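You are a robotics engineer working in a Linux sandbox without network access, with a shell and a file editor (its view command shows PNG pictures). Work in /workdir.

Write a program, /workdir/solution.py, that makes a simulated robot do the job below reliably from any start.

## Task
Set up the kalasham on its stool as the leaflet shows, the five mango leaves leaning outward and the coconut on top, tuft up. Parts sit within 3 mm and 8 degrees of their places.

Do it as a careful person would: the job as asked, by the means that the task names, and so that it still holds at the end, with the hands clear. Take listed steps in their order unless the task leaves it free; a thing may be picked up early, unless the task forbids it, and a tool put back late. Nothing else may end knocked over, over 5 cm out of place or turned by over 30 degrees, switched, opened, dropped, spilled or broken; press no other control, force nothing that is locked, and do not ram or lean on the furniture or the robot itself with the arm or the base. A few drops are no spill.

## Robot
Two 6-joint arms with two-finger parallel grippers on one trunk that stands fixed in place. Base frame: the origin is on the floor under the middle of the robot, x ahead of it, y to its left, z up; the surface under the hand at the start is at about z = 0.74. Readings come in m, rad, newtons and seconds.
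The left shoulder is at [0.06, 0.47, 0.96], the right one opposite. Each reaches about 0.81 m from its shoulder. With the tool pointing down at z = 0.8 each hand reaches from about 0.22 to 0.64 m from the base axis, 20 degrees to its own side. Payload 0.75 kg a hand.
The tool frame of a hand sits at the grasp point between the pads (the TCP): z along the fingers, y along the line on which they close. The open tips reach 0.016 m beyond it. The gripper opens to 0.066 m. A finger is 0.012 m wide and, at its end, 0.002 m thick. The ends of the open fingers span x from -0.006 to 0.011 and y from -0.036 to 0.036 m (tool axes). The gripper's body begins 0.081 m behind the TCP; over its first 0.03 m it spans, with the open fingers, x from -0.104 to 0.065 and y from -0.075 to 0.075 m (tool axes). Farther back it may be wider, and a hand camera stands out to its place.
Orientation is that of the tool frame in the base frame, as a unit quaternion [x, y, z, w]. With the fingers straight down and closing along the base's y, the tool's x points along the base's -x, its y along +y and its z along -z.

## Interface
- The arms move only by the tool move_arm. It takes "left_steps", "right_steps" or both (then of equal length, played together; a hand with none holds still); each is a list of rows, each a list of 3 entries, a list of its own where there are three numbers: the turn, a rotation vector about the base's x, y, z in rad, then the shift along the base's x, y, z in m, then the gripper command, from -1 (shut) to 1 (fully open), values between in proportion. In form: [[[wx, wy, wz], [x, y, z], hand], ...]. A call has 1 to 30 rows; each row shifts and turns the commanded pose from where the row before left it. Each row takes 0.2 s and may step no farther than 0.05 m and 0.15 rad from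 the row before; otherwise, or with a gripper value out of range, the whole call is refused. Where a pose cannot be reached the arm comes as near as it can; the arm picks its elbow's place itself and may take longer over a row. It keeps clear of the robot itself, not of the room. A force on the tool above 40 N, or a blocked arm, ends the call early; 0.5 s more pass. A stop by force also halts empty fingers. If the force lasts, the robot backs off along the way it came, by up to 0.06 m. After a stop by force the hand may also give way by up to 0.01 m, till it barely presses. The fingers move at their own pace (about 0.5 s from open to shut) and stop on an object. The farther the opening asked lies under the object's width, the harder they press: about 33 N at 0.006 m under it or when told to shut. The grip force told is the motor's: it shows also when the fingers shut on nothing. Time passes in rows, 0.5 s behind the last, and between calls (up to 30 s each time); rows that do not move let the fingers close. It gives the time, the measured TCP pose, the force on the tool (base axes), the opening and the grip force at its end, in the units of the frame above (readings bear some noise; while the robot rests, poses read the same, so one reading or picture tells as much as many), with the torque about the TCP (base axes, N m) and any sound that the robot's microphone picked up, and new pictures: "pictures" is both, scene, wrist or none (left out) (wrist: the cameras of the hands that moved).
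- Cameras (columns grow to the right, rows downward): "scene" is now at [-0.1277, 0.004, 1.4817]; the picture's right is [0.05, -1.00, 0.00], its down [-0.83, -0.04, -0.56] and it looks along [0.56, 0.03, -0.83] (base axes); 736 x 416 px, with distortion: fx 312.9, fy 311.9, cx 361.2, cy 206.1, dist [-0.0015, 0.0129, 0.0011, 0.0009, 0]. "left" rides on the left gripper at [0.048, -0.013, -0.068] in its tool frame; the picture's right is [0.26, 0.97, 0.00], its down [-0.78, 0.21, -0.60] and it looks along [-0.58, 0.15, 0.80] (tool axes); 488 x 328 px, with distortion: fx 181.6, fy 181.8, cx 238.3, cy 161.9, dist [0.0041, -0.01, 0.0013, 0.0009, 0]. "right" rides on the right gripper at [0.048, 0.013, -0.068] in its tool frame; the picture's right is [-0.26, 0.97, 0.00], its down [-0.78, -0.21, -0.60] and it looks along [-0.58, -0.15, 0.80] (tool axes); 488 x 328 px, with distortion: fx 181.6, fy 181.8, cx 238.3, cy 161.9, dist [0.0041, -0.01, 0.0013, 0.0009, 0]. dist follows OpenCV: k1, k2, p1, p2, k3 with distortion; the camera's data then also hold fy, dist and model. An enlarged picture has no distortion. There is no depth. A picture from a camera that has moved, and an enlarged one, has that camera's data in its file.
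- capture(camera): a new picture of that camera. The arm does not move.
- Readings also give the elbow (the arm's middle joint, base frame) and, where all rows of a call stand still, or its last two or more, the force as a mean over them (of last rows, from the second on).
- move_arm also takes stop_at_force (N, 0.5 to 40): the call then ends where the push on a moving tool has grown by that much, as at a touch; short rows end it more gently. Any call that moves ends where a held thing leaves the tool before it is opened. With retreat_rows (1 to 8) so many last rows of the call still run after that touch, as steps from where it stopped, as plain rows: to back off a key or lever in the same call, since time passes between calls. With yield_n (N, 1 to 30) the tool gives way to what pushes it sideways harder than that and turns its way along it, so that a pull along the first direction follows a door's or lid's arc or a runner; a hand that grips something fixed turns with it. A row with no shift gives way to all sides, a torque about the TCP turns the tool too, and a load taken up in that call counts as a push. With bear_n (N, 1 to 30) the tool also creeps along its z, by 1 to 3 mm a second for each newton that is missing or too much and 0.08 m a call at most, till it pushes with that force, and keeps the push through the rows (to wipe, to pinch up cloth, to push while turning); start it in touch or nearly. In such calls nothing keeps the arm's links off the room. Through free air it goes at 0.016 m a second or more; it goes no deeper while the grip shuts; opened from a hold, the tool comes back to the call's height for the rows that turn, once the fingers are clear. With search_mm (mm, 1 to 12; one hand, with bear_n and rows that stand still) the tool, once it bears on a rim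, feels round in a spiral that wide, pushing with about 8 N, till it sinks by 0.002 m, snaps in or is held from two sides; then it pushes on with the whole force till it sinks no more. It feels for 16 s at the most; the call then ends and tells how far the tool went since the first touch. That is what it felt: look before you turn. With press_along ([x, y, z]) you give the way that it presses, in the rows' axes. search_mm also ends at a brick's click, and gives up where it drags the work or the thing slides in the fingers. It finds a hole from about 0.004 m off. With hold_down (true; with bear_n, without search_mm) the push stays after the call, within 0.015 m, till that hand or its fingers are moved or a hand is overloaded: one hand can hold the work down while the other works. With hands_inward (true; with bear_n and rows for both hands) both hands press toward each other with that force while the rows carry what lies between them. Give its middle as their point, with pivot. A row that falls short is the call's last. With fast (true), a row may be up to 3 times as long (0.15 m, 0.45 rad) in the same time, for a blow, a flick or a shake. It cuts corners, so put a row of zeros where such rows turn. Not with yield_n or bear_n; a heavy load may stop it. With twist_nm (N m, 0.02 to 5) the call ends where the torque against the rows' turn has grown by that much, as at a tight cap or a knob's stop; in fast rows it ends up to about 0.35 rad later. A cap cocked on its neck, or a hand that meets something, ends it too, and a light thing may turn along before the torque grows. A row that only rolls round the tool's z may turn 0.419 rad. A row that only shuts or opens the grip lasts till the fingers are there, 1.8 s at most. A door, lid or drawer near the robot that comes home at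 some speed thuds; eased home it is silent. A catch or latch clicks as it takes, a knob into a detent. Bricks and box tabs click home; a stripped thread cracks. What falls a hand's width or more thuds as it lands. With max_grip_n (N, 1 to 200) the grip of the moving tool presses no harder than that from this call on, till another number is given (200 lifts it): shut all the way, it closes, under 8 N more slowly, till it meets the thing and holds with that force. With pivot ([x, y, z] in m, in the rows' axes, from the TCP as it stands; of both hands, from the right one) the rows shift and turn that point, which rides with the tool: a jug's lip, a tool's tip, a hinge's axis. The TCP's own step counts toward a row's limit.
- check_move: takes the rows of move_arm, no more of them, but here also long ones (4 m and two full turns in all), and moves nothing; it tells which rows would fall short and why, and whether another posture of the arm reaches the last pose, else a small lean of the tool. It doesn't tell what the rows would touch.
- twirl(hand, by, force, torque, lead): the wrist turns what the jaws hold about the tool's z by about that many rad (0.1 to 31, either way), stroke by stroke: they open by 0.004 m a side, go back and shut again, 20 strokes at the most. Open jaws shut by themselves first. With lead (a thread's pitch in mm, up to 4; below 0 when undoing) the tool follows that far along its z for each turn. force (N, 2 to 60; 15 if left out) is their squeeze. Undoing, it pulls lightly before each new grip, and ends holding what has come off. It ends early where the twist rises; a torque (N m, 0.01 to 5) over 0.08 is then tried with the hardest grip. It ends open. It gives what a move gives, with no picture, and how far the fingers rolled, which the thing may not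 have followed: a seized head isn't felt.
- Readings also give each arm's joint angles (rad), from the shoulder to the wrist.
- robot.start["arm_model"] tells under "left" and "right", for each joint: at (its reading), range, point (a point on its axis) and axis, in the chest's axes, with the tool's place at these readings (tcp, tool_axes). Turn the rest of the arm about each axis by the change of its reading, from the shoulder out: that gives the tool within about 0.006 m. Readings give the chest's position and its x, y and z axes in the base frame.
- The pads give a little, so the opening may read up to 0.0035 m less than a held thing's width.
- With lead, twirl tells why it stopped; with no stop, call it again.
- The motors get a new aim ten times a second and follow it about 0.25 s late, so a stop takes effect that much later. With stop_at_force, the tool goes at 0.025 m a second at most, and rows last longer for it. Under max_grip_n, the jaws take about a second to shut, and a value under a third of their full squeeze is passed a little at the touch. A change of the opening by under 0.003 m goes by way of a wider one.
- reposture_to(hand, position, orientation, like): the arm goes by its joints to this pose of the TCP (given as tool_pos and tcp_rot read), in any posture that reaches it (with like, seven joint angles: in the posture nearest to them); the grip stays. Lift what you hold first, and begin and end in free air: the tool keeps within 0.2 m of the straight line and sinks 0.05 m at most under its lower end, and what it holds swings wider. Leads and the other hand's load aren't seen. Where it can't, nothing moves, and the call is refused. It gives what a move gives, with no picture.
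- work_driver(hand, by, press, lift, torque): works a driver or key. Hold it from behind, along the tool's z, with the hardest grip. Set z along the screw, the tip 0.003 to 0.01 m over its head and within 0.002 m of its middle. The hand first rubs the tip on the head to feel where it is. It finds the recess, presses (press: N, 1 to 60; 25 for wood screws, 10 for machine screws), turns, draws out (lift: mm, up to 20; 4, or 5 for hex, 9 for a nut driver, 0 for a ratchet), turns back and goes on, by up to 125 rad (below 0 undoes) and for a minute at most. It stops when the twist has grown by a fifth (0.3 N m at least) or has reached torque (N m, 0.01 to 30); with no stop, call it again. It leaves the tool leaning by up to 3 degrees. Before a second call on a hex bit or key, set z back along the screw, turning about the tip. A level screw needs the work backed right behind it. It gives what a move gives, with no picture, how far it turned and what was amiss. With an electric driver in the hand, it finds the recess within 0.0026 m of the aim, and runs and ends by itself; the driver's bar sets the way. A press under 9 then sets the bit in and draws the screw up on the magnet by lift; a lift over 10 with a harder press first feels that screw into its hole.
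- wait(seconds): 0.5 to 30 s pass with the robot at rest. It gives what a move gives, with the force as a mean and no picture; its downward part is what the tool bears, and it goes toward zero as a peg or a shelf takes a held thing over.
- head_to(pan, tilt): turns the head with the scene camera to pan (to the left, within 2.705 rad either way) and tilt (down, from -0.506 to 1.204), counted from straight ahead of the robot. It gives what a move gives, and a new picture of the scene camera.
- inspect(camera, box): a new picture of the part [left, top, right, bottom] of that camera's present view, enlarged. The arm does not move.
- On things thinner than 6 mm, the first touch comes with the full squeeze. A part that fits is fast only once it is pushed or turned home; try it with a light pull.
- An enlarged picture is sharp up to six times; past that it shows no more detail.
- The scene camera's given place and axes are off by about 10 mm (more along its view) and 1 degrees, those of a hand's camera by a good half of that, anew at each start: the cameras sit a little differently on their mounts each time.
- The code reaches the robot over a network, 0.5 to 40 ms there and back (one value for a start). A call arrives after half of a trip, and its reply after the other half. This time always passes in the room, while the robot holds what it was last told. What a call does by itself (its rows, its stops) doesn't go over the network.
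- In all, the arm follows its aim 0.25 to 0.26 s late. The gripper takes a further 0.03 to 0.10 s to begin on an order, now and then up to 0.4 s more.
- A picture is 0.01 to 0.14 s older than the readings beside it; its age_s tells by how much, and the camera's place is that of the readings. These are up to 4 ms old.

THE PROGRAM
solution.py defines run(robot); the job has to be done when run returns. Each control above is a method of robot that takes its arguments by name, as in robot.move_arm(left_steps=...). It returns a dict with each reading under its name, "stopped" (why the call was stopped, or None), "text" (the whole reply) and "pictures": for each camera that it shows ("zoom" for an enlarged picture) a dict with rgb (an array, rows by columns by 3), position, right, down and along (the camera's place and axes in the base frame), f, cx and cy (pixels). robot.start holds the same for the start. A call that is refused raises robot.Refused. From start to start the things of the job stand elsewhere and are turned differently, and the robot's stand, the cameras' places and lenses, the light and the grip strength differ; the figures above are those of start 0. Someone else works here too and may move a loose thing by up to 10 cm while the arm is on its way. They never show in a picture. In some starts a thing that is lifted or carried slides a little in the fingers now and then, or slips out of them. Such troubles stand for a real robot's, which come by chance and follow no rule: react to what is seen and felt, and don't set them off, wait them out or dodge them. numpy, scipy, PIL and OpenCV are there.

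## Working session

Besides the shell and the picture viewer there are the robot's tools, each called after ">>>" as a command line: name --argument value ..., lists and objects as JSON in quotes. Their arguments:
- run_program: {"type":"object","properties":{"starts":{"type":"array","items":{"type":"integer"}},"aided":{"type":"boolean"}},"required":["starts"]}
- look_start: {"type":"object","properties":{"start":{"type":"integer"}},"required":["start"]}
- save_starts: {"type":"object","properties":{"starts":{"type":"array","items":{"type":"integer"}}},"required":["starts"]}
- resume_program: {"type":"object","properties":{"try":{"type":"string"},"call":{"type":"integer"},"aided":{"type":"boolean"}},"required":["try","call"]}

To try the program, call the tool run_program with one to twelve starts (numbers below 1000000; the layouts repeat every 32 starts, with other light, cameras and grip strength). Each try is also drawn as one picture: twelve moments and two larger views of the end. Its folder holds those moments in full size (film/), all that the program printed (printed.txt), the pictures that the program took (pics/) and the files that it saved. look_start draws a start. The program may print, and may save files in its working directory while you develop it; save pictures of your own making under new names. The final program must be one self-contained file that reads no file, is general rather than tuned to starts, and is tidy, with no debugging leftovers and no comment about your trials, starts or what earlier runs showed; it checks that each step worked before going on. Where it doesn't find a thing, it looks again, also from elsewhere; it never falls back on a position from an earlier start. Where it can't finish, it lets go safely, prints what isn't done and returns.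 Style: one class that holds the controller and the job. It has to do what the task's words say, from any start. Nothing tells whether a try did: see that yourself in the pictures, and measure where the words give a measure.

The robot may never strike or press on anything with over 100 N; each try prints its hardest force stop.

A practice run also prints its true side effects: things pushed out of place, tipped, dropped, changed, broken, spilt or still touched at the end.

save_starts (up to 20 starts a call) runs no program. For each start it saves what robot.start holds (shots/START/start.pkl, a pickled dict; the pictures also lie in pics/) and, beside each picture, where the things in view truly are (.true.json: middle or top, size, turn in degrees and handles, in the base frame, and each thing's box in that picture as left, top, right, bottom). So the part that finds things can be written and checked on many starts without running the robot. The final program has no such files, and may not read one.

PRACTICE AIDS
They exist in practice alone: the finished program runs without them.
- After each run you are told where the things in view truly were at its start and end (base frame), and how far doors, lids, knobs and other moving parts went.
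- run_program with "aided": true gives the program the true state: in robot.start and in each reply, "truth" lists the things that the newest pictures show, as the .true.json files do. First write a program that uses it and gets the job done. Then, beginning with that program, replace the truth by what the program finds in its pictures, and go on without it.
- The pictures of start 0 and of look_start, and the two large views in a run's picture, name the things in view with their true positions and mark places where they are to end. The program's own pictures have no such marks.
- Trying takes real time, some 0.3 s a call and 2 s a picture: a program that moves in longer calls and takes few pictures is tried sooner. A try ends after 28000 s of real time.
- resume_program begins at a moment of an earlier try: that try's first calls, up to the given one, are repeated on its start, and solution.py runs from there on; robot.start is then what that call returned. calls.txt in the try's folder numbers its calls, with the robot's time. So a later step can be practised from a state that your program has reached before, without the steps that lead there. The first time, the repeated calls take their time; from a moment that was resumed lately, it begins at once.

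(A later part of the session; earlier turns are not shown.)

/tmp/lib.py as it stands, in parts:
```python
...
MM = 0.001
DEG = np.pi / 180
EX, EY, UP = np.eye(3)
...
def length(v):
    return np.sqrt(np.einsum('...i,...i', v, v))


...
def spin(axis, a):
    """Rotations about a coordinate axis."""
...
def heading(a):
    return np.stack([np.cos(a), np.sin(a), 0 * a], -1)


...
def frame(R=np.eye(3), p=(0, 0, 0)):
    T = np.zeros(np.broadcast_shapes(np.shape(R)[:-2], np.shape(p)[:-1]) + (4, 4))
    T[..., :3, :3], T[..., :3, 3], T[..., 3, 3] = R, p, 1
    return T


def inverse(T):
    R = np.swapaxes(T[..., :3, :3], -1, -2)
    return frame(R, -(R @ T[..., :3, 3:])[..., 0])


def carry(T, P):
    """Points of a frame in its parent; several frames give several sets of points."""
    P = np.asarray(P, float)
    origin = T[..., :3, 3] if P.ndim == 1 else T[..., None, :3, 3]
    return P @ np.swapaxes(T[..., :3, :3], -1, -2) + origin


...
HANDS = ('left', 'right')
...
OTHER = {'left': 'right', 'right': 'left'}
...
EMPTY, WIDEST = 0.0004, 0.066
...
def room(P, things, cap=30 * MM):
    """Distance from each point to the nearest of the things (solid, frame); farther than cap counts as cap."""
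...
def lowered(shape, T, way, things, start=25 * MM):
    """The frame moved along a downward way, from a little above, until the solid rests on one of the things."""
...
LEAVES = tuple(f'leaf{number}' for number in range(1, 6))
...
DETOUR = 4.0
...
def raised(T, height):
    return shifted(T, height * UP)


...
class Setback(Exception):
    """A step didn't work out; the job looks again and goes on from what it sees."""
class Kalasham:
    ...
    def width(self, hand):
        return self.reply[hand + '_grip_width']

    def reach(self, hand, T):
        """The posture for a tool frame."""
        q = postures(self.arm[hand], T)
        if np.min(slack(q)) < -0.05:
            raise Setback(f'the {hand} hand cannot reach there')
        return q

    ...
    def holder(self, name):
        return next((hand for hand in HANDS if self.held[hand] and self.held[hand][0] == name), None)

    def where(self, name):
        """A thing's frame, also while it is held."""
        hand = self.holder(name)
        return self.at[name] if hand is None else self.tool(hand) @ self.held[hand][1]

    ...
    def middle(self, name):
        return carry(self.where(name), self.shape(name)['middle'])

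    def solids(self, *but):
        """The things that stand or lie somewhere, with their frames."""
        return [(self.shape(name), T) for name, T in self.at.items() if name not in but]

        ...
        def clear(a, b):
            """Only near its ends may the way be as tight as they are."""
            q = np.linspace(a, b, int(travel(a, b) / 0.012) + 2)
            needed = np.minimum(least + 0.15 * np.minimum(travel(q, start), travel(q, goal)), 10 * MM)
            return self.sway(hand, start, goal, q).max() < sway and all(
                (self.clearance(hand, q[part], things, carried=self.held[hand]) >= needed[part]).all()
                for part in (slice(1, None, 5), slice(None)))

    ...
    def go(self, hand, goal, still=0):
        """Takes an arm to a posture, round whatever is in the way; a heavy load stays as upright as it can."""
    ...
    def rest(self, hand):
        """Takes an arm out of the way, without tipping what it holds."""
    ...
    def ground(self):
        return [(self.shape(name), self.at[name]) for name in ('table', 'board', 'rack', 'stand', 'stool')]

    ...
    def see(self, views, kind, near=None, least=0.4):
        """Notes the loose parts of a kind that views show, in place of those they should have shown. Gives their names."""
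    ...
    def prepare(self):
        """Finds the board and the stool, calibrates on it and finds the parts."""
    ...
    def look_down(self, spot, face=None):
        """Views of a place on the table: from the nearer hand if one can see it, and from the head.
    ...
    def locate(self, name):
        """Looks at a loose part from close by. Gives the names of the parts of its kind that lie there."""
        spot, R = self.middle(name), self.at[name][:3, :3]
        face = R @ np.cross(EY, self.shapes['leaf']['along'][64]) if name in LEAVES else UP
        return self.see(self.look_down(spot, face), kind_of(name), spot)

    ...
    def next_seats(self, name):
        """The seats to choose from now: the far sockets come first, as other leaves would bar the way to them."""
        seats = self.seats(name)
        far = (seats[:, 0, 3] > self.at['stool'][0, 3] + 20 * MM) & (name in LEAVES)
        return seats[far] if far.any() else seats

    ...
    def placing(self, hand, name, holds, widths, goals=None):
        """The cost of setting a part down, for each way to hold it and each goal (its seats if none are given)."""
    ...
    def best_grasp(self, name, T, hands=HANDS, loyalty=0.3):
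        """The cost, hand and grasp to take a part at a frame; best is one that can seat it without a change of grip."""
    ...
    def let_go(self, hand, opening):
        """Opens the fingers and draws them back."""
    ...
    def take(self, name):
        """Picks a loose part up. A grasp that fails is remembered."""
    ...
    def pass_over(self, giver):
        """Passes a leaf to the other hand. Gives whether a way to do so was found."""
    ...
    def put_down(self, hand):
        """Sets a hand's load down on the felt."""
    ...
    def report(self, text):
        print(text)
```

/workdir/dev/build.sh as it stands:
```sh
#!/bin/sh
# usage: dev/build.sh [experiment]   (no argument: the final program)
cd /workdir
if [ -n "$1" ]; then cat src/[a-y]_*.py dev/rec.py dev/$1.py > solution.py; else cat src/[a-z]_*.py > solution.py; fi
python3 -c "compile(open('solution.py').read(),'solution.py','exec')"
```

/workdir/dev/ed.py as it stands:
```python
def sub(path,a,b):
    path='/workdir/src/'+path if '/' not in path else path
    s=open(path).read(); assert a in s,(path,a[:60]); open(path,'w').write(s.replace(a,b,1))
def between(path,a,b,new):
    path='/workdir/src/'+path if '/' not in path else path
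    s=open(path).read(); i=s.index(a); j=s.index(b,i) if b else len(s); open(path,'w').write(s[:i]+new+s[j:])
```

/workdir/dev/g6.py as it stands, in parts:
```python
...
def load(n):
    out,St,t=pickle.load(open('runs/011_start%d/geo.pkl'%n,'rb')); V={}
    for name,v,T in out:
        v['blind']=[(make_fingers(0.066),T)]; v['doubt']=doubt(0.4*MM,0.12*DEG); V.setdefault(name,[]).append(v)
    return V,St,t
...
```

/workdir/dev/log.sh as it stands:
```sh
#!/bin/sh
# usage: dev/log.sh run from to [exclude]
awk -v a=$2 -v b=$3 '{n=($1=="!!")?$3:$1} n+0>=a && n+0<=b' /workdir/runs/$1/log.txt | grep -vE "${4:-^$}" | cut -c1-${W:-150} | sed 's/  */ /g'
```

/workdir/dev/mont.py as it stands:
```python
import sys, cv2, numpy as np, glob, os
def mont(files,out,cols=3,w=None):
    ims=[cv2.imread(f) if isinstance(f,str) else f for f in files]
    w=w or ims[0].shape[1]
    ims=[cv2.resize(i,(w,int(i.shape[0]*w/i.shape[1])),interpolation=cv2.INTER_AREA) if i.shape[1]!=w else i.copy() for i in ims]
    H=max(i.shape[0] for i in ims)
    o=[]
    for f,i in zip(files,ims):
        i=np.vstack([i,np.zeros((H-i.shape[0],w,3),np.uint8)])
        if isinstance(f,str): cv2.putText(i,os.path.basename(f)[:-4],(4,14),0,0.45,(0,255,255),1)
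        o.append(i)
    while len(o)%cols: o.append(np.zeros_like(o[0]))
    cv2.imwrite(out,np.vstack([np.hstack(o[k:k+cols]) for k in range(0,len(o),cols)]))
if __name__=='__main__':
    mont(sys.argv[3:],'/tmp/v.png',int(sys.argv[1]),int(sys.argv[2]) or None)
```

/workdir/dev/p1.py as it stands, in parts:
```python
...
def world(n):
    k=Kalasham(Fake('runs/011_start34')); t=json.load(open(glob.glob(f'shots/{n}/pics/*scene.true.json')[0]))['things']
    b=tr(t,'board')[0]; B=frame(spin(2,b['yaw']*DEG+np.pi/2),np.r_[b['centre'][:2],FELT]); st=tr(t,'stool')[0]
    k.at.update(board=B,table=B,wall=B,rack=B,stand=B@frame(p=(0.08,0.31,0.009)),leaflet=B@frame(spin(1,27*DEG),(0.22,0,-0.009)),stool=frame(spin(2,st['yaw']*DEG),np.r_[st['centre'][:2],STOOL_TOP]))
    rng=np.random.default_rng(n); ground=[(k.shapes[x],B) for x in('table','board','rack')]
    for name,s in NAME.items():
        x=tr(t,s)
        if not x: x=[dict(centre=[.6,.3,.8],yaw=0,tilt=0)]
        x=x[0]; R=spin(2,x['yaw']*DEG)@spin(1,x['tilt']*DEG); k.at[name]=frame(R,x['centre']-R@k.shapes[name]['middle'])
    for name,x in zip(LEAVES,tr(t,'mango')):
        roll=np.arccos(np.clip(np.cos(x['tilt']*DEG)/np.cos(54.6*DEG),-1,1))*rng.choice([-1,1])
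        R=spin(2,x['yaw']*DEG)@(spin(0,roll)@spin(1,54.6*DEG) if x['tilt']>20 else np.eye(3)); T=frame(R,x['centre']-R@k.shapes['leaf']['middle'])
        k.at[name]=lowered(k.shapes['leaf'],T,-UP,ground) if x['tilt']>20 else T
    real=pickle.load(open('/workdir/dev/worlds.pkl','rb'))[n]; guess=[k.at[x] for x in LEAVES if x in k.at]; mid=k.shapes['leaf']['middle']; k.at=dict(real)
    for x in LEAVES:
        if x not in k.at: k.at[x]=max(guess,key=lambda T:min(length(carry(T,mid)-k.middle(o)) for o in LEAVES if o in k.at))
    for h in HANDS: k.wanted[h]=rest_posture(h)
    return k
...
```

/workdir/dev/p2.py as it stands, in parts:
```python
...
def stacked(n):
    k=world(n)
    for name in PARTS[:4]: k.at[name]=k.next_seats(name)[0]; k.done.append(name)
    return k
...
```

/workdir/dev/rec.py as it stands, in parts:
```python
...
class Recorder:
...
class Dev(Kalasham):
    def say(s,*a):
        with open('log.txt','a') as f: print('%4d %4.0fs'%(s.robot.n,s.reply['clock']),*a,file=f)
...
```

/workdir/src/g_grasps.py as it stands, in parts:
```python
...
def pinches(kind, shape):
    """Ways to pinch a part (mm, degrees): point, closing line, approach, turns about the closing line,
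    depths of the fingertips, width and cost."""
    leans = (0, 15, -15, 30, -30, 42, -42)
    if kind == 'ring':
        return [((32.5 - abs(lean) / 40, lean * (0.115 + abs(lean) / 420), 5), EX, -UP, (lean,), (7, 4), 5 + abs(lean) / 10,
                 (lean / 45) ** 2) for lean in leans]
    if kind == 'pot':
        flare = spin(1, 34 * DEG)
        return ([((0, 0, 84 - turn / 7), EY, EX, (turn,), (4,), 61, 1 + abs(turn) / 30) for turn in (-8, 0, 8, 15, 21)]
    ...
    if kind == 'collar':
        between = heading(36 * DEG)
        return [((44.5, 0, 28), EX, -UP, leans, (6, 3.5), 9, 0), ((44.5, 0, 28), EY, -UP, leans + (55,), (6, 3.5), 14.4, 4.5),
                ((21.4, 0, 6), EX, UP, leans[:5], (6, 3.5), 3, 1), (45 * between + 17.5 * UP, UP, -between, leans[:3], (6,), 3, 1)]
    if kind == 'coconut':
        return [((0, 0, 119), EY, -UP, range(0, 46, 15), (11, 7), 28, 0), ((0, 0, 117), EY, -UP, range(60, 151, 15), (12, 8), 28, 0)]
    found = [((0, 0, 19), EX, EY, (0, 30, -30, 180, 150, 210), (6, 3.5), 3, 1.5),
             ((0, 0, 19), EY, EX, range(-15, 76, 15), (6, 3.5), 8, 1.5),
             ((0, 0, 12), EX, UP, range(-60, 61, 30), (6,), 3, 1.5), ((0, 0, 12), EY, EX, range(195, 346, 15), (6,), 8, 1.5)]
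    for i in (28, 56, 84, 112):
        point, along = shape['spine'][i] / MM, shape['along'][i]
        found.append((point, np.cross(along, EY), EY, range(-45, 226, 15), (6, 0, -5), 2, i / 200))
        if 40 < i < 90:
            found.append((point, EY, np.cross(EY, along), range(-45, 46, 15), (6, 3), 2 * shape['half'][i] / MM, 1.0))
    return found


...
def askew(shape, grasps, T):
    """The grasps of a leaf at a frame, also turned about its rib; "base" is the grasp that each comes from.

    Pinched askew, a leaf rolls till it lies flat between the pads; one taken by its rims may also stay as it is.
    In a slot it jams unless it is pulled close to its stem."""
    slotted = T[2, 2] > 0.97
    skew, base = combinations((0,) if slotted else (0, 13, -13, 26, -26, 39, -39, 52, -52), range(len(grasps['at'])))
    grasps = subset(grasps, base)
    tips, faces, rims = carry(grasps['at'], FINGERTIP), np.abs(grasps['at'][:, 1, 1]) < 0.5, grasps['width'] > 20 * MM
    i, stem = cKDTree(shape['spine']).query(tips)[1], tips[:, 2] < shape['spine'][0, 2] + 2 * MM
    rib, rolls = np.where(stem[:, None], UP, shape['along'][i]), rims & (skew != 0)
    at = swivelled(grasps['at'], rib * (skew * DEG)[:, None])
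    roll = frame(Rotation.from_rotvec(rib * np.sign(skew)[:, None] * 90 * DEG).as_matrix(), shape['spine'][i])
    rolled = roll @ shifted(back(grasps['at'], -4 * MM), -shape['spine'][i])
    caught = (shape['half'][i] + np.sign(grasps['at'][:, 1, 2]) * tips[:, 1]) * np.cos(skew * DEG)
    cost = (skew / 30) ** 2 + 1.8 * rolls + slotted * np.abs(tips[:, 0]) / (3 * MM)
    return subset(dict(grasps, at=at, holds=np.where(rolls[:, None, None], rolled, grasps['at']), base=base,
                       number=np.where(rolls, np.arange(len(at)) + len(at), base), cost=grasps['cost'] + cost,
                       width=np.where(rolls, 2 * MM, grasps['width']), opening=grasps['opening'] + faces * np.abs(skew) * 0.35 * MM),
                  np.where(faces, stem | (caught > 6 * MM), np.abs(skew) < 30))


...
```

View /tmp/v.png

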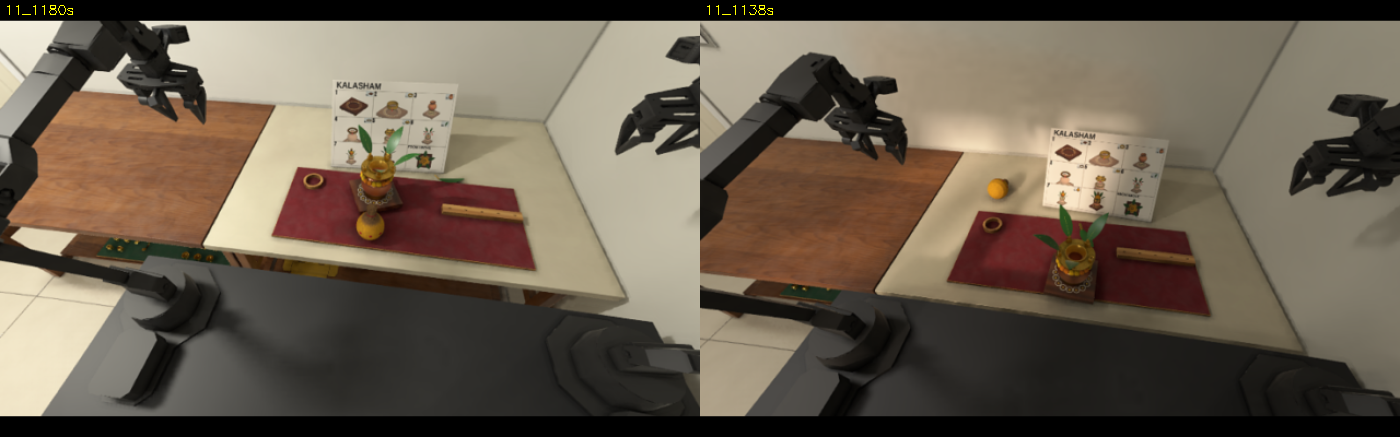

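```bash
cd /workdir && cat > dev/p4.py <<'E'
"how often a dropped leaf has no grasp"
from p2 import *
def dropped(n,i):
    k=stacked(n); rng=np.random.default_rng(1000*n+i); sh=k.shapes['leaf']
    for x in LEAVES[1:]: del k.at[x]
    for x in LEAVES[1:1+rng.integers(5)]: k.at[x]=k.next_seats(x)[0]; k.done.append(x)
    while True:
        roll=[180,0,40,-40][i%4] if i%8<4 else 180; p=k.at['stool'][:3,3]+heading(rng.uniform(0,2*np.pi))*rng.uniform(.1,.24); p[2]=.765
        R=spin(2,rng.uniform(0,2*np.pi))@spin(0,roll*DEG)@spin(1,(50 if roll==180 else 54.6)*DEG); T=lowered(sh,frame(R,p-R@sh['middle']),-UP,k.ground()[:2])
        if room(carry(T,sh['sparse']),k.solids('leaf1','table','board')).min()>0 and carry(T,sh['sparse'])[:,0].min()>.24: break
    k.at['leaf1']=T; return k,roll
def one(a):
    k,roll=dropped(*a); k.relaying=lambda h,n: np.full(len(k.grasps['leaf']['at']),DETOUR+2); c,h,g=k.best_grasp('leaf1',k.at['leaf1'],loyalty=0); m=k.middle('leaf1')
    return a,roll,c,min(length((m-k.arm[x]['shoulder'])[:2]) for x in HANDS),length((m-k.at['stool'][:3,3])[:2]),g and g['width']
if __name__=='__main__':
    from multiprocessing import Pool
    cv2.setNumThreads(1); R=Pool(2).map(one,[(n,i) for n in range(32) for i in range(8)]); pickle.dump(R,open('/tmp/p4.pkl','wb'))
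    for name,sel in (('back',lambda r:r[1]==180),('flat',lambda r:r[1]==0),('rolled',lambda r:abs(r[1])==40)):
        for lo,hi in ((0,.58),(.58,.64),(.64,.7),(.7,1)):
            c=np.array([r[2] for r in R if sel(r) and lo<=r[3]<hi]); print(name,lo,hi,'n',len(c),'none',int((c==np.inf).sum()),'graze',int(((c>13)&(c<np.inf)).sum()))
E
export OMP_NUM_THREADS=1 OPENBLAS_NUM_THREADS=1; time python3 dev/p4.py
```

```text
back 0 0.58 n 107 none 0 graze 2
back 0.58 0.64 n 24 none 4 graze 1
back 0.64 0.7 n 16 none 7 graze 2
back 0.7 1 n 13 none 9 graze 3
flat 0 0.58 n 19 none 0 graze 0
flat 0.58 0.64 n 8 none 0 graze 0
flat 0.64 0.7 n 3 none 0 graze 0
flat 0.7 1 n 2 none 2 graze 0
rolled 0 0.58 n 32 none 0 graze 0
rolled 0.58 0.64 n 16 none 0 graze 0
rolled 0.64 0.7 n 7 none 1 graze 0
rolled 0.7 1 n 9 none 6 graze 0
real	3m54.054s
user	7m12.052s
sys	0m10.637s
```

```bash
cd /workdir && cat > /tmp/ed11.py <<'E'
import sys; sys.path.insert(0,'/workdir/dev')
from ed import *
sub('g_grasps.py',"((0, 0, 12), EX, UP, range(-60, 61, 30), (6,), 3, 1.5), ((0, 0, 12), EY, EX, range(195, 346, 15), (6,), 8, 1.5)]",
 "((0, 0, 7), EX, UP, range(-100, 101, 20), (5,), 3, 1.5), ((0, 0, 7), EY, EX, range(135, 346, 15), (5,), 8, 1.5)]")
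sub('g_grasps.py',"np.where(faces, stem | (caught > 6 * MM), np.abs(skew) < 30))","np.where(faces, stem | (caught > 6 * MM), np.abs(skew) < np.where(stem, 40, 30)))")
E
python3 /tmp/ed11.py; cat > /tmp/c.py <<'E'
import sys; sys.path.insert(0,'/workdir/dev')
from p4 import *
from multiprocessing import Pool
cv2.setNumThreads(1); old=[r for r in pickle.load(open('/tmp/p4.pkl','rb')) if r[1]==180 and r[2]>13]
for o,r in zip(old,Pool(2).map(one,[r[0] for r in old])): print('%.2f %.0f>%.0f'%(r[3],o[2],r[2]),end=' | ')
E
export OMP_NUM_THREADS=1 OPENBLAS_NUM_THREADS=1; python3 /tmp/c.py; echo; python3 dev/p3.py 028_start148:489 028_start153:522
```

```text
0.70 inf>inf | 0.62 inf>8 | 0.59 inf>8 | 0.63 inf>8 | 0.68 inf>inf | 0.66 inf>8 | 0.67 inf>9 | 0.65 inf>8 | 0.70 inf>inf | 0.75 inf>10 | 0.74 21>9 | 0.70 21>8 | 0.71 inf>inf | 0.68 inf>inf | 0.67 inf>inf | 0.72 inf>inf | 0.68 inf>9 | 0.59 20>8 | 0.71 21>9 | 0.64 23>8 | 0.62 inf>inf | 0.54 22>inf | 0.69 22>10 | 0.84 inf>inf | 0.78 inf>inf | 0.58 16>8 | 0.79 inf>inf | 0.72 inf>8 | 
028_start148:489 leaf5 at [ 0.666 -0.232  0.761] tilt 129 roll 14
  right dist 0.653 dir -106 reach 466
      w3 lean 34 tip [ 0. -5.  8.] 
      w3 lean 34 tip [ 0. -5.  8.] 
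      w8 lean 30 tip [-5.  0.  8.] 
      w8 lean 30 tip [-5.  0.  8.] 
leaflet [ 0.69  -0.004  0.74 ] board [ 0.495 -0.057  0.749]
028_start153:522 leaf4 at [ 0.531 -0.036  0.765] tilt 130 roll -0
  left dist 0.690 dir -105 reach 180
      w3 lean 52 tip [ 0. -4. 10.] 
      w3 lean 42 tip [ 0. -3. 21.] board -4.4
      w3 lean 52 tip [ 0. -3. 21.] board -4.6
      w2 lean 38 tip [30. -6. 63.] board -4.7 table -0.2 leaf2 -2.7 leaf4 -0.8
  right dist 0.640 dir 166 reach 422
      w8 lean 42 tip [-5.  0.  7.] 
      w8 lean 46 tip [-5.  0.  7.] 
      w3 lean 53 tip [ 0.  3. 19.] board -4.2
      w3 lean 53 tip [ 0.  6. 19.] board -4.2
leaflet [ 0.665 -0.066  0.74 ] board [ 0.451 -0.005  0.749]
```

```bash
cd /workdir && cat > dev/t7.py <<'E'
_askew=askew; FORCE=[0]
def askew(shape,grasps,T):
    g=_askew(shape,grasps,T)
    if FORCE[0]: g['cost']=g['cost']-6*(g['number']>len(grasps['at']))
    return g
def run(robot):
    k=Dev(Recorder(robot)); t0=time.process_time(); k.prepare()
    def guarded(f):
        try: return f()
        except Setback as e:
            k.report(f'Setback: {e}.')
            for h in HANDS:
                with suppress(Setback):
                    if k.width(h)<EMPTY: k.held[h]=None
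                    if k.held[h]: k.put_down(h)
                    k.rest(h)
    def cycle(spot):
        FORCE[0]=1; k.relays.clear(); names=k.see(k.look_down(spot),'leaf',spot)
        if not names: return
        name=min(names,key=lambda n:length(k.middle(n)-spot)); k.take(name); FORCE[0]=0; hand=k.holder(name)
        G=k.held[hand][1]; sh=k.shapes['leaf']; best=None
        for roll in (125,-125,110,-110):
            R=spin(2,np.arange(24)*15*DEG)@spin(0,roll*DEG)@spin(1,54.6*DEG); goals=frame(R,np.r_[spot[:2],.79]-R@sh['middle'])
            c,=k.placing(hand,name,inverse(G)[None],np.array([k.width(hand)]),goals)
            if c.min()<np.inf: best=goals[c.argmin()]; break
        if best is None: k.say('no flip'); return k.put_down(hand)
        k.go(hand,k.reach(hand,best@inverse(G)),still=2); k.let_go(hand,.04); k.say('FLIPPED'); k.at[name]=raised(k.at[name],-.03)
        names=k.locate(name)
        if not names: raise Setback('lost')
        name=min(names,key=lambda n:length(k.middle(n)-spot)); k.take(name); hand=k.holder(name)
        if k.pass_over(hand): hand=OTHER[hand]; k.say('PASSED')
        k.put_down(hand); k.say('CYCLE done')
    spots=[k.middle(n) for n in sorted([n for n in LEAVES if n in k.at],key=lambda n:k.at[n][2,2])]
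    for spot in spots[:4]: guarded(lambda:cycle(spot))
    k.say('cpu',time.process_time()-t0)
E
dev/build.sh t7
```

```text
(no output)
```

>>> run_program --starts '[139,158,148,153]' --aided true

```text
start 139: the program ran to its end; ended at 511 s after 186 calls; force stops 0; side effects: none; picture: runs/029_start139/film.png
truly, at the start (base frame, m): kalasham stool middle [0.559, -0.071, 0.764], turned -12.0 degrees; brass pot ring middle [0.326, 0.055, 0.757], turned 126.0 degrees; kalasham pot middle [0.538, 0.097, 0.798], turned -110.0 degrees; marigold ring middle [0.407, 0.326, 0.757], turned 16.0 degrees; brass leaf collar middle [0.356, -0.207, 0.765], turned 87.0 degrees; enamel mango leaf middle [0.515, -0.468, 0.754], turned 87.0 degrees; enamel mango leaf middle [0.452, -0.408, 0.746], turned 70.0 degrees; enamel mango leaf middle [0.618, -0.425, 0.746], turned -115.0 degrees; enamel mango leaf middle [0.584, -0.256, 0.751], turned -143.0 degrees; enamel mango leaf middle [0.553, -0.385, 0.75], turned 80.0 degrees; turmeric coconut middle [0.646, 0.232, 0.817], turned 145.0 degrees; red felt board middle [0.5, -0.06, 0.753], turned -90.0 degrees
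truly, at the end (base frame, m): kalasham stool middle [0.559, -0.07, 0.764], turned -12.0 degrees; brass pot ring middle [0.325, 0.056, 0.757], turned 126.0 degrees; kalasham pot middle [0.538, 0.098, 0.798], turned -110.0 degrees; marigold ring middle [0.407, 0.327, 0.757], turned 16.0 degrees; brass leaf collar middle [0.356, -0.207, 0.765], turned 87.0 degrees; enamel mango leaf middle [0.512, -0.468, 0.755], turned -175.0 degrees; enamel mango leaf middle [0.38, 0.07, 0.764], turned -57.0 degrees; enamel mango leaf middle [0.35, 0.219, 0.764], turned -151.0 degrees; enamel mango leaf middle [0.584, -0.256, 0.751], turned -143.0 degrees; enamel mango leaf middle [0.552, -0.383, 0.751], turned 122.0 degrees; turmeric coconut middle [0.646, 0.233, 0.817], turned 145.0 degrees

start 158: the program ran to its end; ended at 389 s after 158 calls; force stops 0; side effects: kalasham leaf is still touched; picture: runs/029_start158/film.png
truly, at the start (base frame, m): kalasham stool middle [0.585, -0.02, 0.764], turned -88.0 degrees; brass pot ring middle [0.327, 0.16, 0.757], turned 58.0 degrees; kalasham pot middle [0.523, 0.149, 0.798], turned 1.0 degrees; marigold ring middle [0.365, 0.333, 0.757], turned -115.0 degrees; brass leaf collar middle [0.33, -0.132, 0.763], turned 91.0 degrees; enamel mango leaf middle [0.494, -0.426, 0.746], turned 140.0 degrees; enamel mango leaf middle [0.38, -0.251, 0.747], turned 36.0 degrees; enamel mango leaf middle [0.425, -0.042, 0.751], turned 66.0 degrees; enamel mango leaf middle [0.628, -0.294, 0.746], turned 31.0 degrees; enamel mango leaf middle [0.397, -0.307, 0.751], turned 143.0 degrees; turmeric coconut middle [0.656, 0.365, 0.817], turned -63.0 degrees; red felt board middle [0.5, -0.01, 0.753], turned -90.0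 degrees; kalasham leaflet middle [0.778, 0.076, 0.873], turned -89.0 degrees
truly, at the end (base frame, m): kalasham stool middle [0.585, -0.02, 0.764], turned -88.0 degrees; brass pot ring middle [0.327, 0.16, 0.757], turned 58.0 degrees; kalasham pot middle [0.523, 0.149, 0.798], turned 1.0 degrees; marigold ring middle [0.365, 0.333, 0.757], turned -115.0 degrees; brass leaf collar middle [0.33, -0.132, 0.763], turned 91.0 degrees; enamel mango leaf middle [0.494, -0.426, 0.746], turned 140.0 degrees; enamel mango leaf middle [0.383, -0.25, 0.748], turned 35.0 degrees; enamel mango leaf middle [0.428, -0.039, 0.751], turned 69.0 degrees; enamel mango leaf middle [0.416, 0.204, 0.997], turned -57.0 degrees; enamel mango leaf middle [0.407, -0.326, 0.764], turned -145.0 degrees; turmeric coconut middle [0.656, 0.365, 0.817], turned -63.0 degrees; red felt board middle [0.5, -0.01, 0.753], turned -90.0 degrees; kalasham leaflet middle [0.778, 0.076, 0.873], turned -89.0 degrees

start 148: the program ran to its end; ended at 576 s after 237 calls; force stops 0; side effects: none; picture: runs/029_start148/film.png
truly, at the start (base frame, m): kalasham stool middle [0.538, 0.027, 0.764], turned -159.0 degrees; brass pot ring middle [0.318, 0.151, 0.757], turned -178.0 degrees; kalasham pot middle [0.596, 0.378, 0.793], turned -136.0 degrees; marigold ring middle [0.412, 0.286, 0.757], turned 146.0 degrees; brass leaf collar middle [0.388, -0.275, 0.765], turned 5.0 degrees; enamel mango leaf middle [0.364, -0.125, 0.746], turned -154.0 degrees; enamel mango leaf middle [0.409, -0.365, 0.751], turned -44.0 degrees; enamel mango leaf middle [0.533, -0.327, 0.751], turned -131.0 degrees; enamel mango leaf middle [0.639, -0.351, 0.747], turned -84.0 degrees;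 enamel mango leaf middle [0.553, -0.185, 0.751], turned 109.0 degrees; turmeric coconut middle [0.383, 0.03, 0.817], turned 96.0 degrees; red felt board middle [0.492, -0.059, 0.753], turned -91.0 degrees
truly, at the end (base frame, m): kalasham stool middle [0.538, 0.027, 0.764], turned -159.0 degrees; brass pot ring middle [0.318, 0.151, 0.757], turned -178.0 degrees; kalasham pot middle [0.596, 0.378, 0.793], turned -136.0 degrees; marigold ring middle [0.412, 0.286, 0.757], turned 146.0 degrees; brass leaf collar middle [0.389, -0.275, 0.765], turned 5.0 degrees; enamel mango leaf middle [0.36, -0.119, 0.747], turned -6.0 degrees; enamel mango leaf middle [0.497, 0.213, 0.764], turned 163.0 degrees; enamel mango leaf middle [0.533, -0.327, 0.751], turned -131.0 degrees; enamel mango leaf middle [0.439, 0.182, 0.764], turned 115.0 degrees; enamel mango leaf middle [0.545, -0.189, 0.771], turned 78.0 degrees; turmeric coconut middle [0.383, 0.03, 0.817], turned 96.0 degrees; red felt board middle [0.492, -0.059, 0.753], turned -91.0 degrees; kalasham leaflet middle [0.784, -0.002, 0.873], turned -87.0 degrees

start 153: the program ran to its end; ended at 486 s after 204 calls; force stops 0; side effects: none; picture: runs/029_start153/film.png
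truly, at the start (base frame, m): kalasham stool middle [0.345, -0.005, 0.764], turned 85.0 degrees; brass pot ring middle [0.304, 0.155, 0.76], turned -122.0 degrees; kalasham pot middle [0.513, 0.106, 0.798], turned -1.0 degrees; marigold ring middle [0.318, 0.316, 0.757], turned 30.0 degrees; brass leaf collar middle [0.28, -0.165, 0.763], turned -97.0 degrees; enamel mango leaf middle [0.413, -0.163, 0.762], turned -129.0 degrees; enamel mango leaf middle [0.368, -0.368, 0.746], turned -70.0 degrees; enamel mango leaf middle [0.52, -0.025, 0.751], turned 170.0 degrees; enamel mango leaf middle [0.557, -0.303, 0.75], turned 6.0 degrees; enamel mango leaf middle [0.486, -0.398, 0.747], turned 82.0 degrees; turmeric coconut middle [0.734, 0.322, 0.774], turned 40.0 degrees; red felt board middle [0.45, -0.01, 0.753], turned -90.0 degrees
truly, at the end (base frame, m): kalasham stool middle [0.345, -0.005, 0.764], turned 85.0 degrees; brass pot ring middle [0.304, 0.155, 0.76], turned -122.0 degrees; kalasham pot middle [0.513, 0.106, 0.798], turned -1.0 degrees; marigold ring middle [0.318, 0.316, 0.757], turned 30.0 degrees; brass leaf collar middle [0.28, -0.165, 0.763], turned -97.0 degrees; enamel mango leaf middle [0.468, 0.271, 0.764], turned 127.0 degrees; enamel mango leaf middle [0.371, -0.23, 0.75], turned 120.0 degrees; enamel mango leaf middle [0.405, 0.158, 0.764], turned -104.0 degrees; enamel mango leaf middle [0.557, -0.303, 0.75], turned 13.0 degrees; enamel mango leaf middle [0.489, -0.396, 0.747], turned 81.0 degrees; turmeric coconut middle [0.734, 0.322, 0.774], turned 40.0 degrees; red felt board middle [0.45, -0.01, 0.753], turned -90.0 degrees; kalasham leaflet middle [0.757, -0.082, 0.873], turned -95.0 degrees
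```

```bash
cd /workdir && for d in runs/029_start*; do echo "== $d"; grep -E "approach|load|SETB|!!|FLIP|PASSED|CYCLE|no flip|put down|pass |grip.*F [1-9]" $d/log.txt | sed -E 's/  */ /g; s/ [0-9]+s / /; s/miss \[[^]]*\] -> //; s/tries //; s/approach/ap/' | cut -c1-125; done
```

```text
== runs/029_start139
 52 ap right leaf2 w2 tip [23. 0. 47.] cost -3.0
 60 grip right [6.7 2.1 7.8] w 2.2 F 28.4 lean 12
 63 load leaf2 0.65 0.26/13 0.84/49 1 shift [1.9 1.6 4.2] turn [ 4. 10. -1.] w 2.2 err[2 1 2] tilt 90/90
 66 FLIPPED
 70 ap right leaf4 w3 tip [0. 5. 8.] cost 4.5
 77 grip right [3.9 4.1 4.4] w 1.9 F 28.9 lean 41
 80 load leaf4 0.82 0.00/0 0.93/43 1 shift [-0.9 -0.6 2.7] turn [-3. 6. -1.] w 1.8 err[1 0 0] tilt 128/126
 80 pass right
 82 ap left leaf4 w2 tip [ 7. -5. 36.] cost 0.1
 90 grip left [-0.1 -0.3 0.8] w 1.8 F 28.8 lean 91
 95 load leaf4 0.82 0.82/10 0.88/87 1 shift [ 0.2 -0.1 0.3] turn [ 1. 0. -1.] w 1.8 err[ 0 -2 -2] tilt 27/27
 95 PASSED
 95 put down left
 95 SETBACK Setback: there is no place to put the leaf down.
 95 put down left
 100 ap right leaf1 w2 tip [22. 0. 46.] cost -3.0
 108 grip right [ 0.1 -0.1 -1. ] w 2.4 F 29.5 lean 15
 111 load leaf1 0.71 0.72/36 0.80/65 1 shift [-0. 0.2 2.9] turn [ 4. -13. -3.] w 2.4 err[ 3 -1 1] tilt 67/65
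 115 FLIPPED
 121 ap right leaf1 w34 tip [21. 0. 49.] cost 1.2
 128 grip right [ 0.1 -0.4 -0.1] w 32.3 F 28.8 lean 12
 131 load leaf1 0.82 0.91/69 0.85/40 1 shift [ 0.4 -0.1 -0.8] turn [ 3. 0. -0.] w 32.3 err[ 2 -1 0] tilt 53/52
 131 pass right
 133 ap left leaf1 w2 tip [39. -5. 72.] cost 0.6
!! call 134 None ['heard: thud']
 141 grip left [ 1.6 0.6 -0.6] w 2.0 F 29.2 lean 51
 146 load leaf1 0.49 0.77/43 0.00/0 9 shift [-0.6 -0. 0.4] turn [ 0. 5. -1.] w 2.0 err[-2 0 -1] tilt 32/29
 146 PASSED
 146 put down left
 152 CYCLE done
 156 ap right leaf2 w2 tip [21. 0. 49.] cost -2.8
 164 grip right [ 4.2 -0.1 10.2] w 10.7 F 28.7 lean 15
 166 SETBACK Setback: the fingers shut to 11 mm instead of 2.
 170 ap right leaf3 w2 tip [30. -5. 63.] cost 1.4
 173 ap right leaf3 w2 tip [32. 0. 61.] cost -2.2
 176 ap right leaf3 w2 tip [41. -5. 73.] cost 2.1
 183 grip right [ 9.4 -11. 10.8] w 0.5 F 29.0 lean 27
 185 SETBACK Setback: the fingers shut to 0 mm instead of 2.
== runs/029_start148
 52 ap right leaf4 w2 tip [ 9. 0. 39.] cost 2.3
 55 ap right leaf4 w2 tip [ 7. 5. 36.] cost 0.9
 65 grip right [ 1.2 -4. -0.3] w 1.3 F 32.9 lean 18
 68 load leaf4 0.69 0.91/31 0.76/5 1 shift [-0.1 -0.4 -0.6] turn [ 1. -9. 1.] w 1.3 err[2 1 1] tilt 78/75
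 71 FLIPPED
 75 ap right leaf4 w2 tip [43. -5. 75.] cost 1.5
 84 grip right [2. 3.1 1.6] w 0.0 F 33.0 lean 47
 86 SETBACK Setback: the fingers shut to 0 mm instead of 2.
 90 ap right leaf3 w2 tip [ 9. 0. 39.] cost 0.6
 97 grip right [-0.3 -0.4 -0. ] w 0.9 F 33.3 lean 49
 100 load leaf3 0.77 0.76/34 0.83/80 1 shift [-0.3 0.8 0.3] turn [-4. -1. 2.] w 0.8 err[-1 -2 0] tilt 64/63
 103 FLIPPED
 107 ap right leaf3 w8 tip [-4. 0. 11.] cost 1.5
 114 grip right [-1. -0.6 -0.5] w 7.1 F 32.6 lean 5
 117 load leaf3 0.79 0.83/43 0.94/35 1 shift [1.7 0. 0.5] turn [0. 3. 0.] w 7.1 err[1 0 2] tilt 127/129
 117 pass right
 119 ap left leaf3 w2 tip [ 7. -5. 36.] cost 0.1
 127 grip left [ 0.7 -0.4 -0.2] w 1.8 F 33.5 lean 32
 132 load leaf3 0.34 0.82/11 0.79/10 9 shift [-0.5 0.2 0.1] turn [ 0. 1. -1.] w 1.8 err[ 0 -1 0] tilt 97/97
 135 load leaf3 0.75 0.92/11 0.85/61 1 shift [-0.3 -0.2 0.2] turn [ 1. 1. -1.] w 1.8 err[ 0 -2 1] tilt 109/109
 135 PASSED
 135 put down left
 140 CYCLE done
 144 ap right leaf2 w2 tip [24. 0. 49.] cost -3.0
 153 grip right [-2.2 1.8 -0.9] w 2.3 F 33.0 lean 20
 156 load leaf2 0.52 0.78/33 0.72/21 9 shift [-2. 1. 0.2] turn [ 0. -23. 2.] w 2.3 err[ 2 -2 -6] tilt 80/88
 160 FLIPPED
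 164 ap right leaf2 w2 tip [ 9. -5. 40.] cost 1.1
 173 grip right [-1.4 0.5 0.3] w 0.5 F 31.9 lean 45
 175 SETBACK Setback: the fingers shut to 0 mm instead of 2.
 179 ap right leaf1 w2 tip [21. 0. 49.] cost -2.2
 188 grip right [0.4 1.2 9.3] w 6.9 F 32.8 lean 8
 191 load leaf1 0.59 0.51/35 0.74/54 1 shift [ 1.4 -0. 6.8] turn [ 3. -1. 2.] w 0.8 err[1 2 6] tilt 93/91
 194 FLIPPED
 198 ap right leaf1 w8 tip [-3. 0. 11.] cost 1.5
 207 grip right [ 1.3 -0.6 0.1] w 7.1 F 33.2 lean 5
 210 load leaf1 0.44 0.00/0 0.99/22 9 shift [-0.2 0.2 -0.4] turn [ 0. -0. -1.] w 7.1 err[1 1 0] tilt 130/128
 213 load leaf1 0.49 0.00/0 0.93/29 9 shift [-0.2 0. 0.1] turn [-1. -2. -2.] w 7.1 err[2 0 1] tilt 143/145
 213 pass right
 215 ap left leaf1 w2 tip [ 7. -5. 36.] cost 0.1
 223 grip left [ 2.1 -0.2 0.3] w 1.6 F 33.0 lean 21
 229 load leaf1 0.56 0.92/30 0.00/0 1 shift [-1.5 0.3 -0.7] turn [-0. -1. -1.] w 1.6 err[ 3 -1 2] tilt 86/86
 229 PASSED
 229 put down left
 237 CYCLE done
== runs/029_start153
 51 ap right leaf3 w8 tip [ 3. 0. 17.] cost 3.4
 54 ap right leaf3 w2 tip [10. -5. 41.] cost 0.3
 63 grip right [ 0.2 -0.6 1.1] w 1.6 F 32.9 lean 24
 66 load leaf3 0.65 0.79/30 0.83/34 1 shift [-0.1 -0.7 1.6] turn [ 0. -1. -1.] w 1.6 err[3 1 1] tilt 89/90
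 69 FLIPPED
 73 ap right leaf3 w8 tip [-4. 0. 11.] cost 1.5
 80 grip right [ 1.6 -0.2 -0.5] w 7.0 F 33.5 lean 9
 83 load leaf3 0.59 0.00/0 0.79/33 1 shift [0.5 0.1 0.7] turn [0. 1. 0.] w 7.0 err[ 2 -1 -1] tilt 130/129
 83 pass right
 84 ap left leaf3 w2 tip [16. -4. 48.] cost 0.3
 93 grip left [1.1 0.1 0.5] w 2.4 F 33.3 lean 41
 98 load leaf3 0.76 0.55/6 0.88/65 1 shift [0.1 0.3 0.1] turn [ 1. -0. 0.] w 2.4 err[-1 -1 0] tilt 99/99
 98 PASSED
 98 put down left
 103 CYCLE done
 107 ap right leaf4 w2 tip [20. 0. 49.] cost -2.2
 115 grip right [ 4.5 -0.7 4.2] w 2.3 F 33.1 lean 37
 118 load leaf4 0.57 0.78/8 0.65/37 1 shift [4. 0.1 1.5] turn [-0. 12. -3.] w 2.3 err[1 2 0] tilt 94/93
 121 FLIPPED
 125 ap right leaf4 w2 tip [ 7. 5. 36.] cost 0.9
 132 grip right [ 1.1 -1.1 0.3] w 1.5 F 33.0 lean 38
 135 load leaf4 0.21 0.32/36 0.00/0 9 shift [ 2.9 -0.8 0.6] turn [ 2. 95. 0.] w 1.5 err[0 0 0] tilt 78/73
 138 load leaf4 0.65 0.50/9 0.91/37 1 shift [0.4 0.9 1.3] turn [ 2. 4. -1.] w 1.5 err[0 2 0] tilt 81/80
 138 pass right
 140 ap left leaf4 w2 tip [38. -3. 71.] cost 0.6
 149 grip left [1.1 0.5 1. ] w 2.0 F 33.2 lean 31
 154 load leaf4 0.59 0.78/48 1.00/1 1 shift [-1. 0. 0.5] turn [ 2. -1. 0.] w 2.0 err[ 1 3 -1] tilt 80/80
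 154 PASSED
 154 put down left
 159 CYCLE done
 163 ap right leaf5 w8 tip [ 3. 0. 17.] cost 1.9
 171 grip right [-1.1 -1.2 0. ] w 7.7 F 33.3 lean 23
 174 load leaf5 0.19 0.61/10 0.17/32 9 shift [2.3 0.6 3.3] turn [ 1. 42. -0.] w 7.7 err[ 8 -6 -3] tilt 56/58
 177 load leaf5 0.30 0.84/8 0.30/47 9 shift [-1.5 0.2 -1.4] turn [-2. 10. 3.] w 7.9 err[ 9 -7 0] tilt 56/57
 180 load leaf5 0.32 0.62/10 0.34/62 9 shift [-2.3 0.2 0.8] turn [-2. -4. -7.] w 7.9 err[12 3 -1] tilt 42/43
 184 SETBACK Setback: the leaf is not in the hand as it should be.
 188 ap right leaf1 w34 tip [22. 0. 51.] cost 1.2
 195 grip right [-1.4 -0.7 -2.1] w 32.4 F 32.7 lean 7
 198 load leaf1 0.70 0.74/66 0.81/44 1 shift [-1.1 -0.6 -1.9] turn [ 5. -0. 1.] w 32.4 err[ 4 0 -2] tilt 59/59
 198 no flip
 198 put down right
== runs/029_start158
 49 ap right leaf1 w2 tip [21. 0. 49.] cost -2.2
 57 grip right [0.8 1.1 5. ] w 10.5 F 21.1 lean 16
 59 SETBACK Setback: the fingers shut to 10 mm instead of 2.
 63 ap right leaf4 w2 tip [21. 0. 49.] cost -2.2
 71 grip right [ 6.2 -8.6 3.1] w 2.8 F 20.6 lean 17
 74 load leaf4 0.74 0.22/12 0.93/48 1 shift [2.8 0.5 0.7] turn [ 1. 11. -0.] w 2.3 err[0 1 2] tilt 96/97
 77 FLIPPED
 81 ap right leaf4 w3 tip [0. 5. 8.] cost 4.5
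 89 grip right [ 0.1 -1.5 -0.1] w 0.1 F 16.0 lean 44
 91 SETBACK Setback: the fingers shut to 0 mm instead of 3.
 95 ap right leaf3 w2 tip [21. 0. 50.] cost -2.8
 103 grip right [ 5.9 -10.4 5.7] w 2.5 F 21.5 lean 20
 106 load leaf3 0.61 0.90/36 0.63/36 1 shift [1. 0.1 0.5] turn [-0. -9. -1.] w 2.0 err[-4 1 5] tilt 88/84
 109 FLIPPED
 113 ap right leaf3 w8 tip [-3. 0. 11.] cost 1.5
 121 grip right [ 1.7 -1. -0.8] w 7.3 F 21.1 lean 21
 124 load leaf3 0.79 0.93/44 0.71/6 1 shift [ 0.2 0.1 -2. ] turn [ 1. -2. -0.] w 7.3 err[-1 0 -1] tilt 130/129
 124 pass right
 126 ap left leaf3 w2 tip [ 8. -6. 37.] cost 0.1
 136 grip left [ 0.9 -0.7 -1.1] w 1.6 F 21.1 lean 73
 141 load leaf3 0.58 0.89/31 0.66/35 3 shift [ 2.4 0.3 -2.1] turn [ 1. -8. -1.] w 1.5 err[1 1 1] tilt 142/151
 141 PASSED
 141 put down left
 141 SETBACK Setback: there is no place to put the leaf down.
 141 put down left
 146 ap right leaf4 w2 tip [21. 0. 49.] cost -2.2
 155 grip right [3.6 2. 4.6] w 12.5 F 21.4 lean 7
 157 SETBACK Setback: the fingers shut to 12 mm instead of 2.
 157 put down left
```

```bash
cd /workdir && dev/log.sh 029_start148 72 86 posts; dev/log.sh 029_start148 161 175 posts; dev/log.sh 029_start153 160 184 posts;  A=runs/029_start148/fits; B=runs/029_start153/fits; python3 dev/mont.py 2 800 $A/007[6-9]_leaf4.jpg $A/016[5-9]_leaf2.jpg $B/016[4-9]_leaf5.jpg $B/0174_load.jpg $B/0177_load.jpg $A/0156_load.jpg
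```

```text
 75 192s see leaf right ['leaf4 0.82 err[ 1 -1 0] tilt 127/126']
 75 192s approach right leaf4 w2 tip [43. -5. 75.] cost 1.5
 79 209s fit leaf4 0.81 0.91/62 0.98/5 moved 1.6mm 0.7° err[0 0 0] tilt 127/126
 82 216s settle x2 [-0.3 0.6 0.5]
 84 220s grip right miss [-0. 1.5 0. ] -> [2. 3.1 1.6] w 0.0 F 33.0 lean 47
 85 221s grip right miss [2. 3.1 1.6] -> [1.8 3. 0.9] w 22.3 F 0.1 lean 47
 86 223s SETBACK Setback: the fingers shut to 0 mm instead of 2.
 164 394s see leaf right ['leaf2 0.79 err[ 0 -1 1] tilt 57/58']
 164 394s approach right leaf2 w2 tip [ 9. -5. 40.] cost 1.1
 168 409s fit leaf2 0.73 0.76/74 0.90/99 moved 0.7mm 0.0° err[ 0 -2 0] tilt 57/58
 171 416s settle x2 [-0.7 1.2 -0.5]
 173 420s grip right miss [-0.9 0.1 0.5] -> [-1.4 0.5 0.3] w 0.5 F 31.9 lean 45
 174 422s grip right miss [-1.4 0.5 0.3] -> [-1.7 0.5 0.3] w 22.4 F 0.0 lean 45
 175 424s SETBACK Setback: the fingers shut to 0 mm instead of 2.
 163 390s see leaf right ['leaf5 0.71 err[ 5 2 -1] tilt 58/58']
 163 390s approach right leaf5 w8 tip [ 3. 0. 17.] cost 1.9
 166 397s fit leaf5 0.63 0.87/88 0.51/62 moved 2.0mm 1.4° err[7 1 0] tilt 56/58
 169 405s settle x2 [-0.8 0.1 0.9]
 171 408s grip right miss [-1. -1.4 1. ] -> [-1.1 -1.2 0. ] w 7.7 F 33.3 lean 23
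 174 411s load leaf5 0.19 0.61/10 0.17/32 tries 9 shift [2.3 0.6 3.3] turn [ 1. 42. -0.] w 7.7 err[ 8 -6 -3] tilt 56/58
 177 417s load leaf5 0.30 0.84/8 0.30/47 tries 9 shift [-1.5 0.2 -1.4] turn [-2. 10. 3.] w 7.9 err[ 9 -7 0] tilt 56/57
 180 425s load leaf5 0.32 0.62/10 0.34/62 tries 9 shift [-2.3 0.2 0.8] turn [-2. -4. -7.] w 7.9 err[12 3 -1] tilt 42/43
 183 436s grip right miss [ 2.2 -1.3 0.8] -> [ 2. -1.2 0.4] w 23.5 F 0.1 lean 23
 184 438s SETBACK Setback: the leaf is not in the hand as it should be.
```

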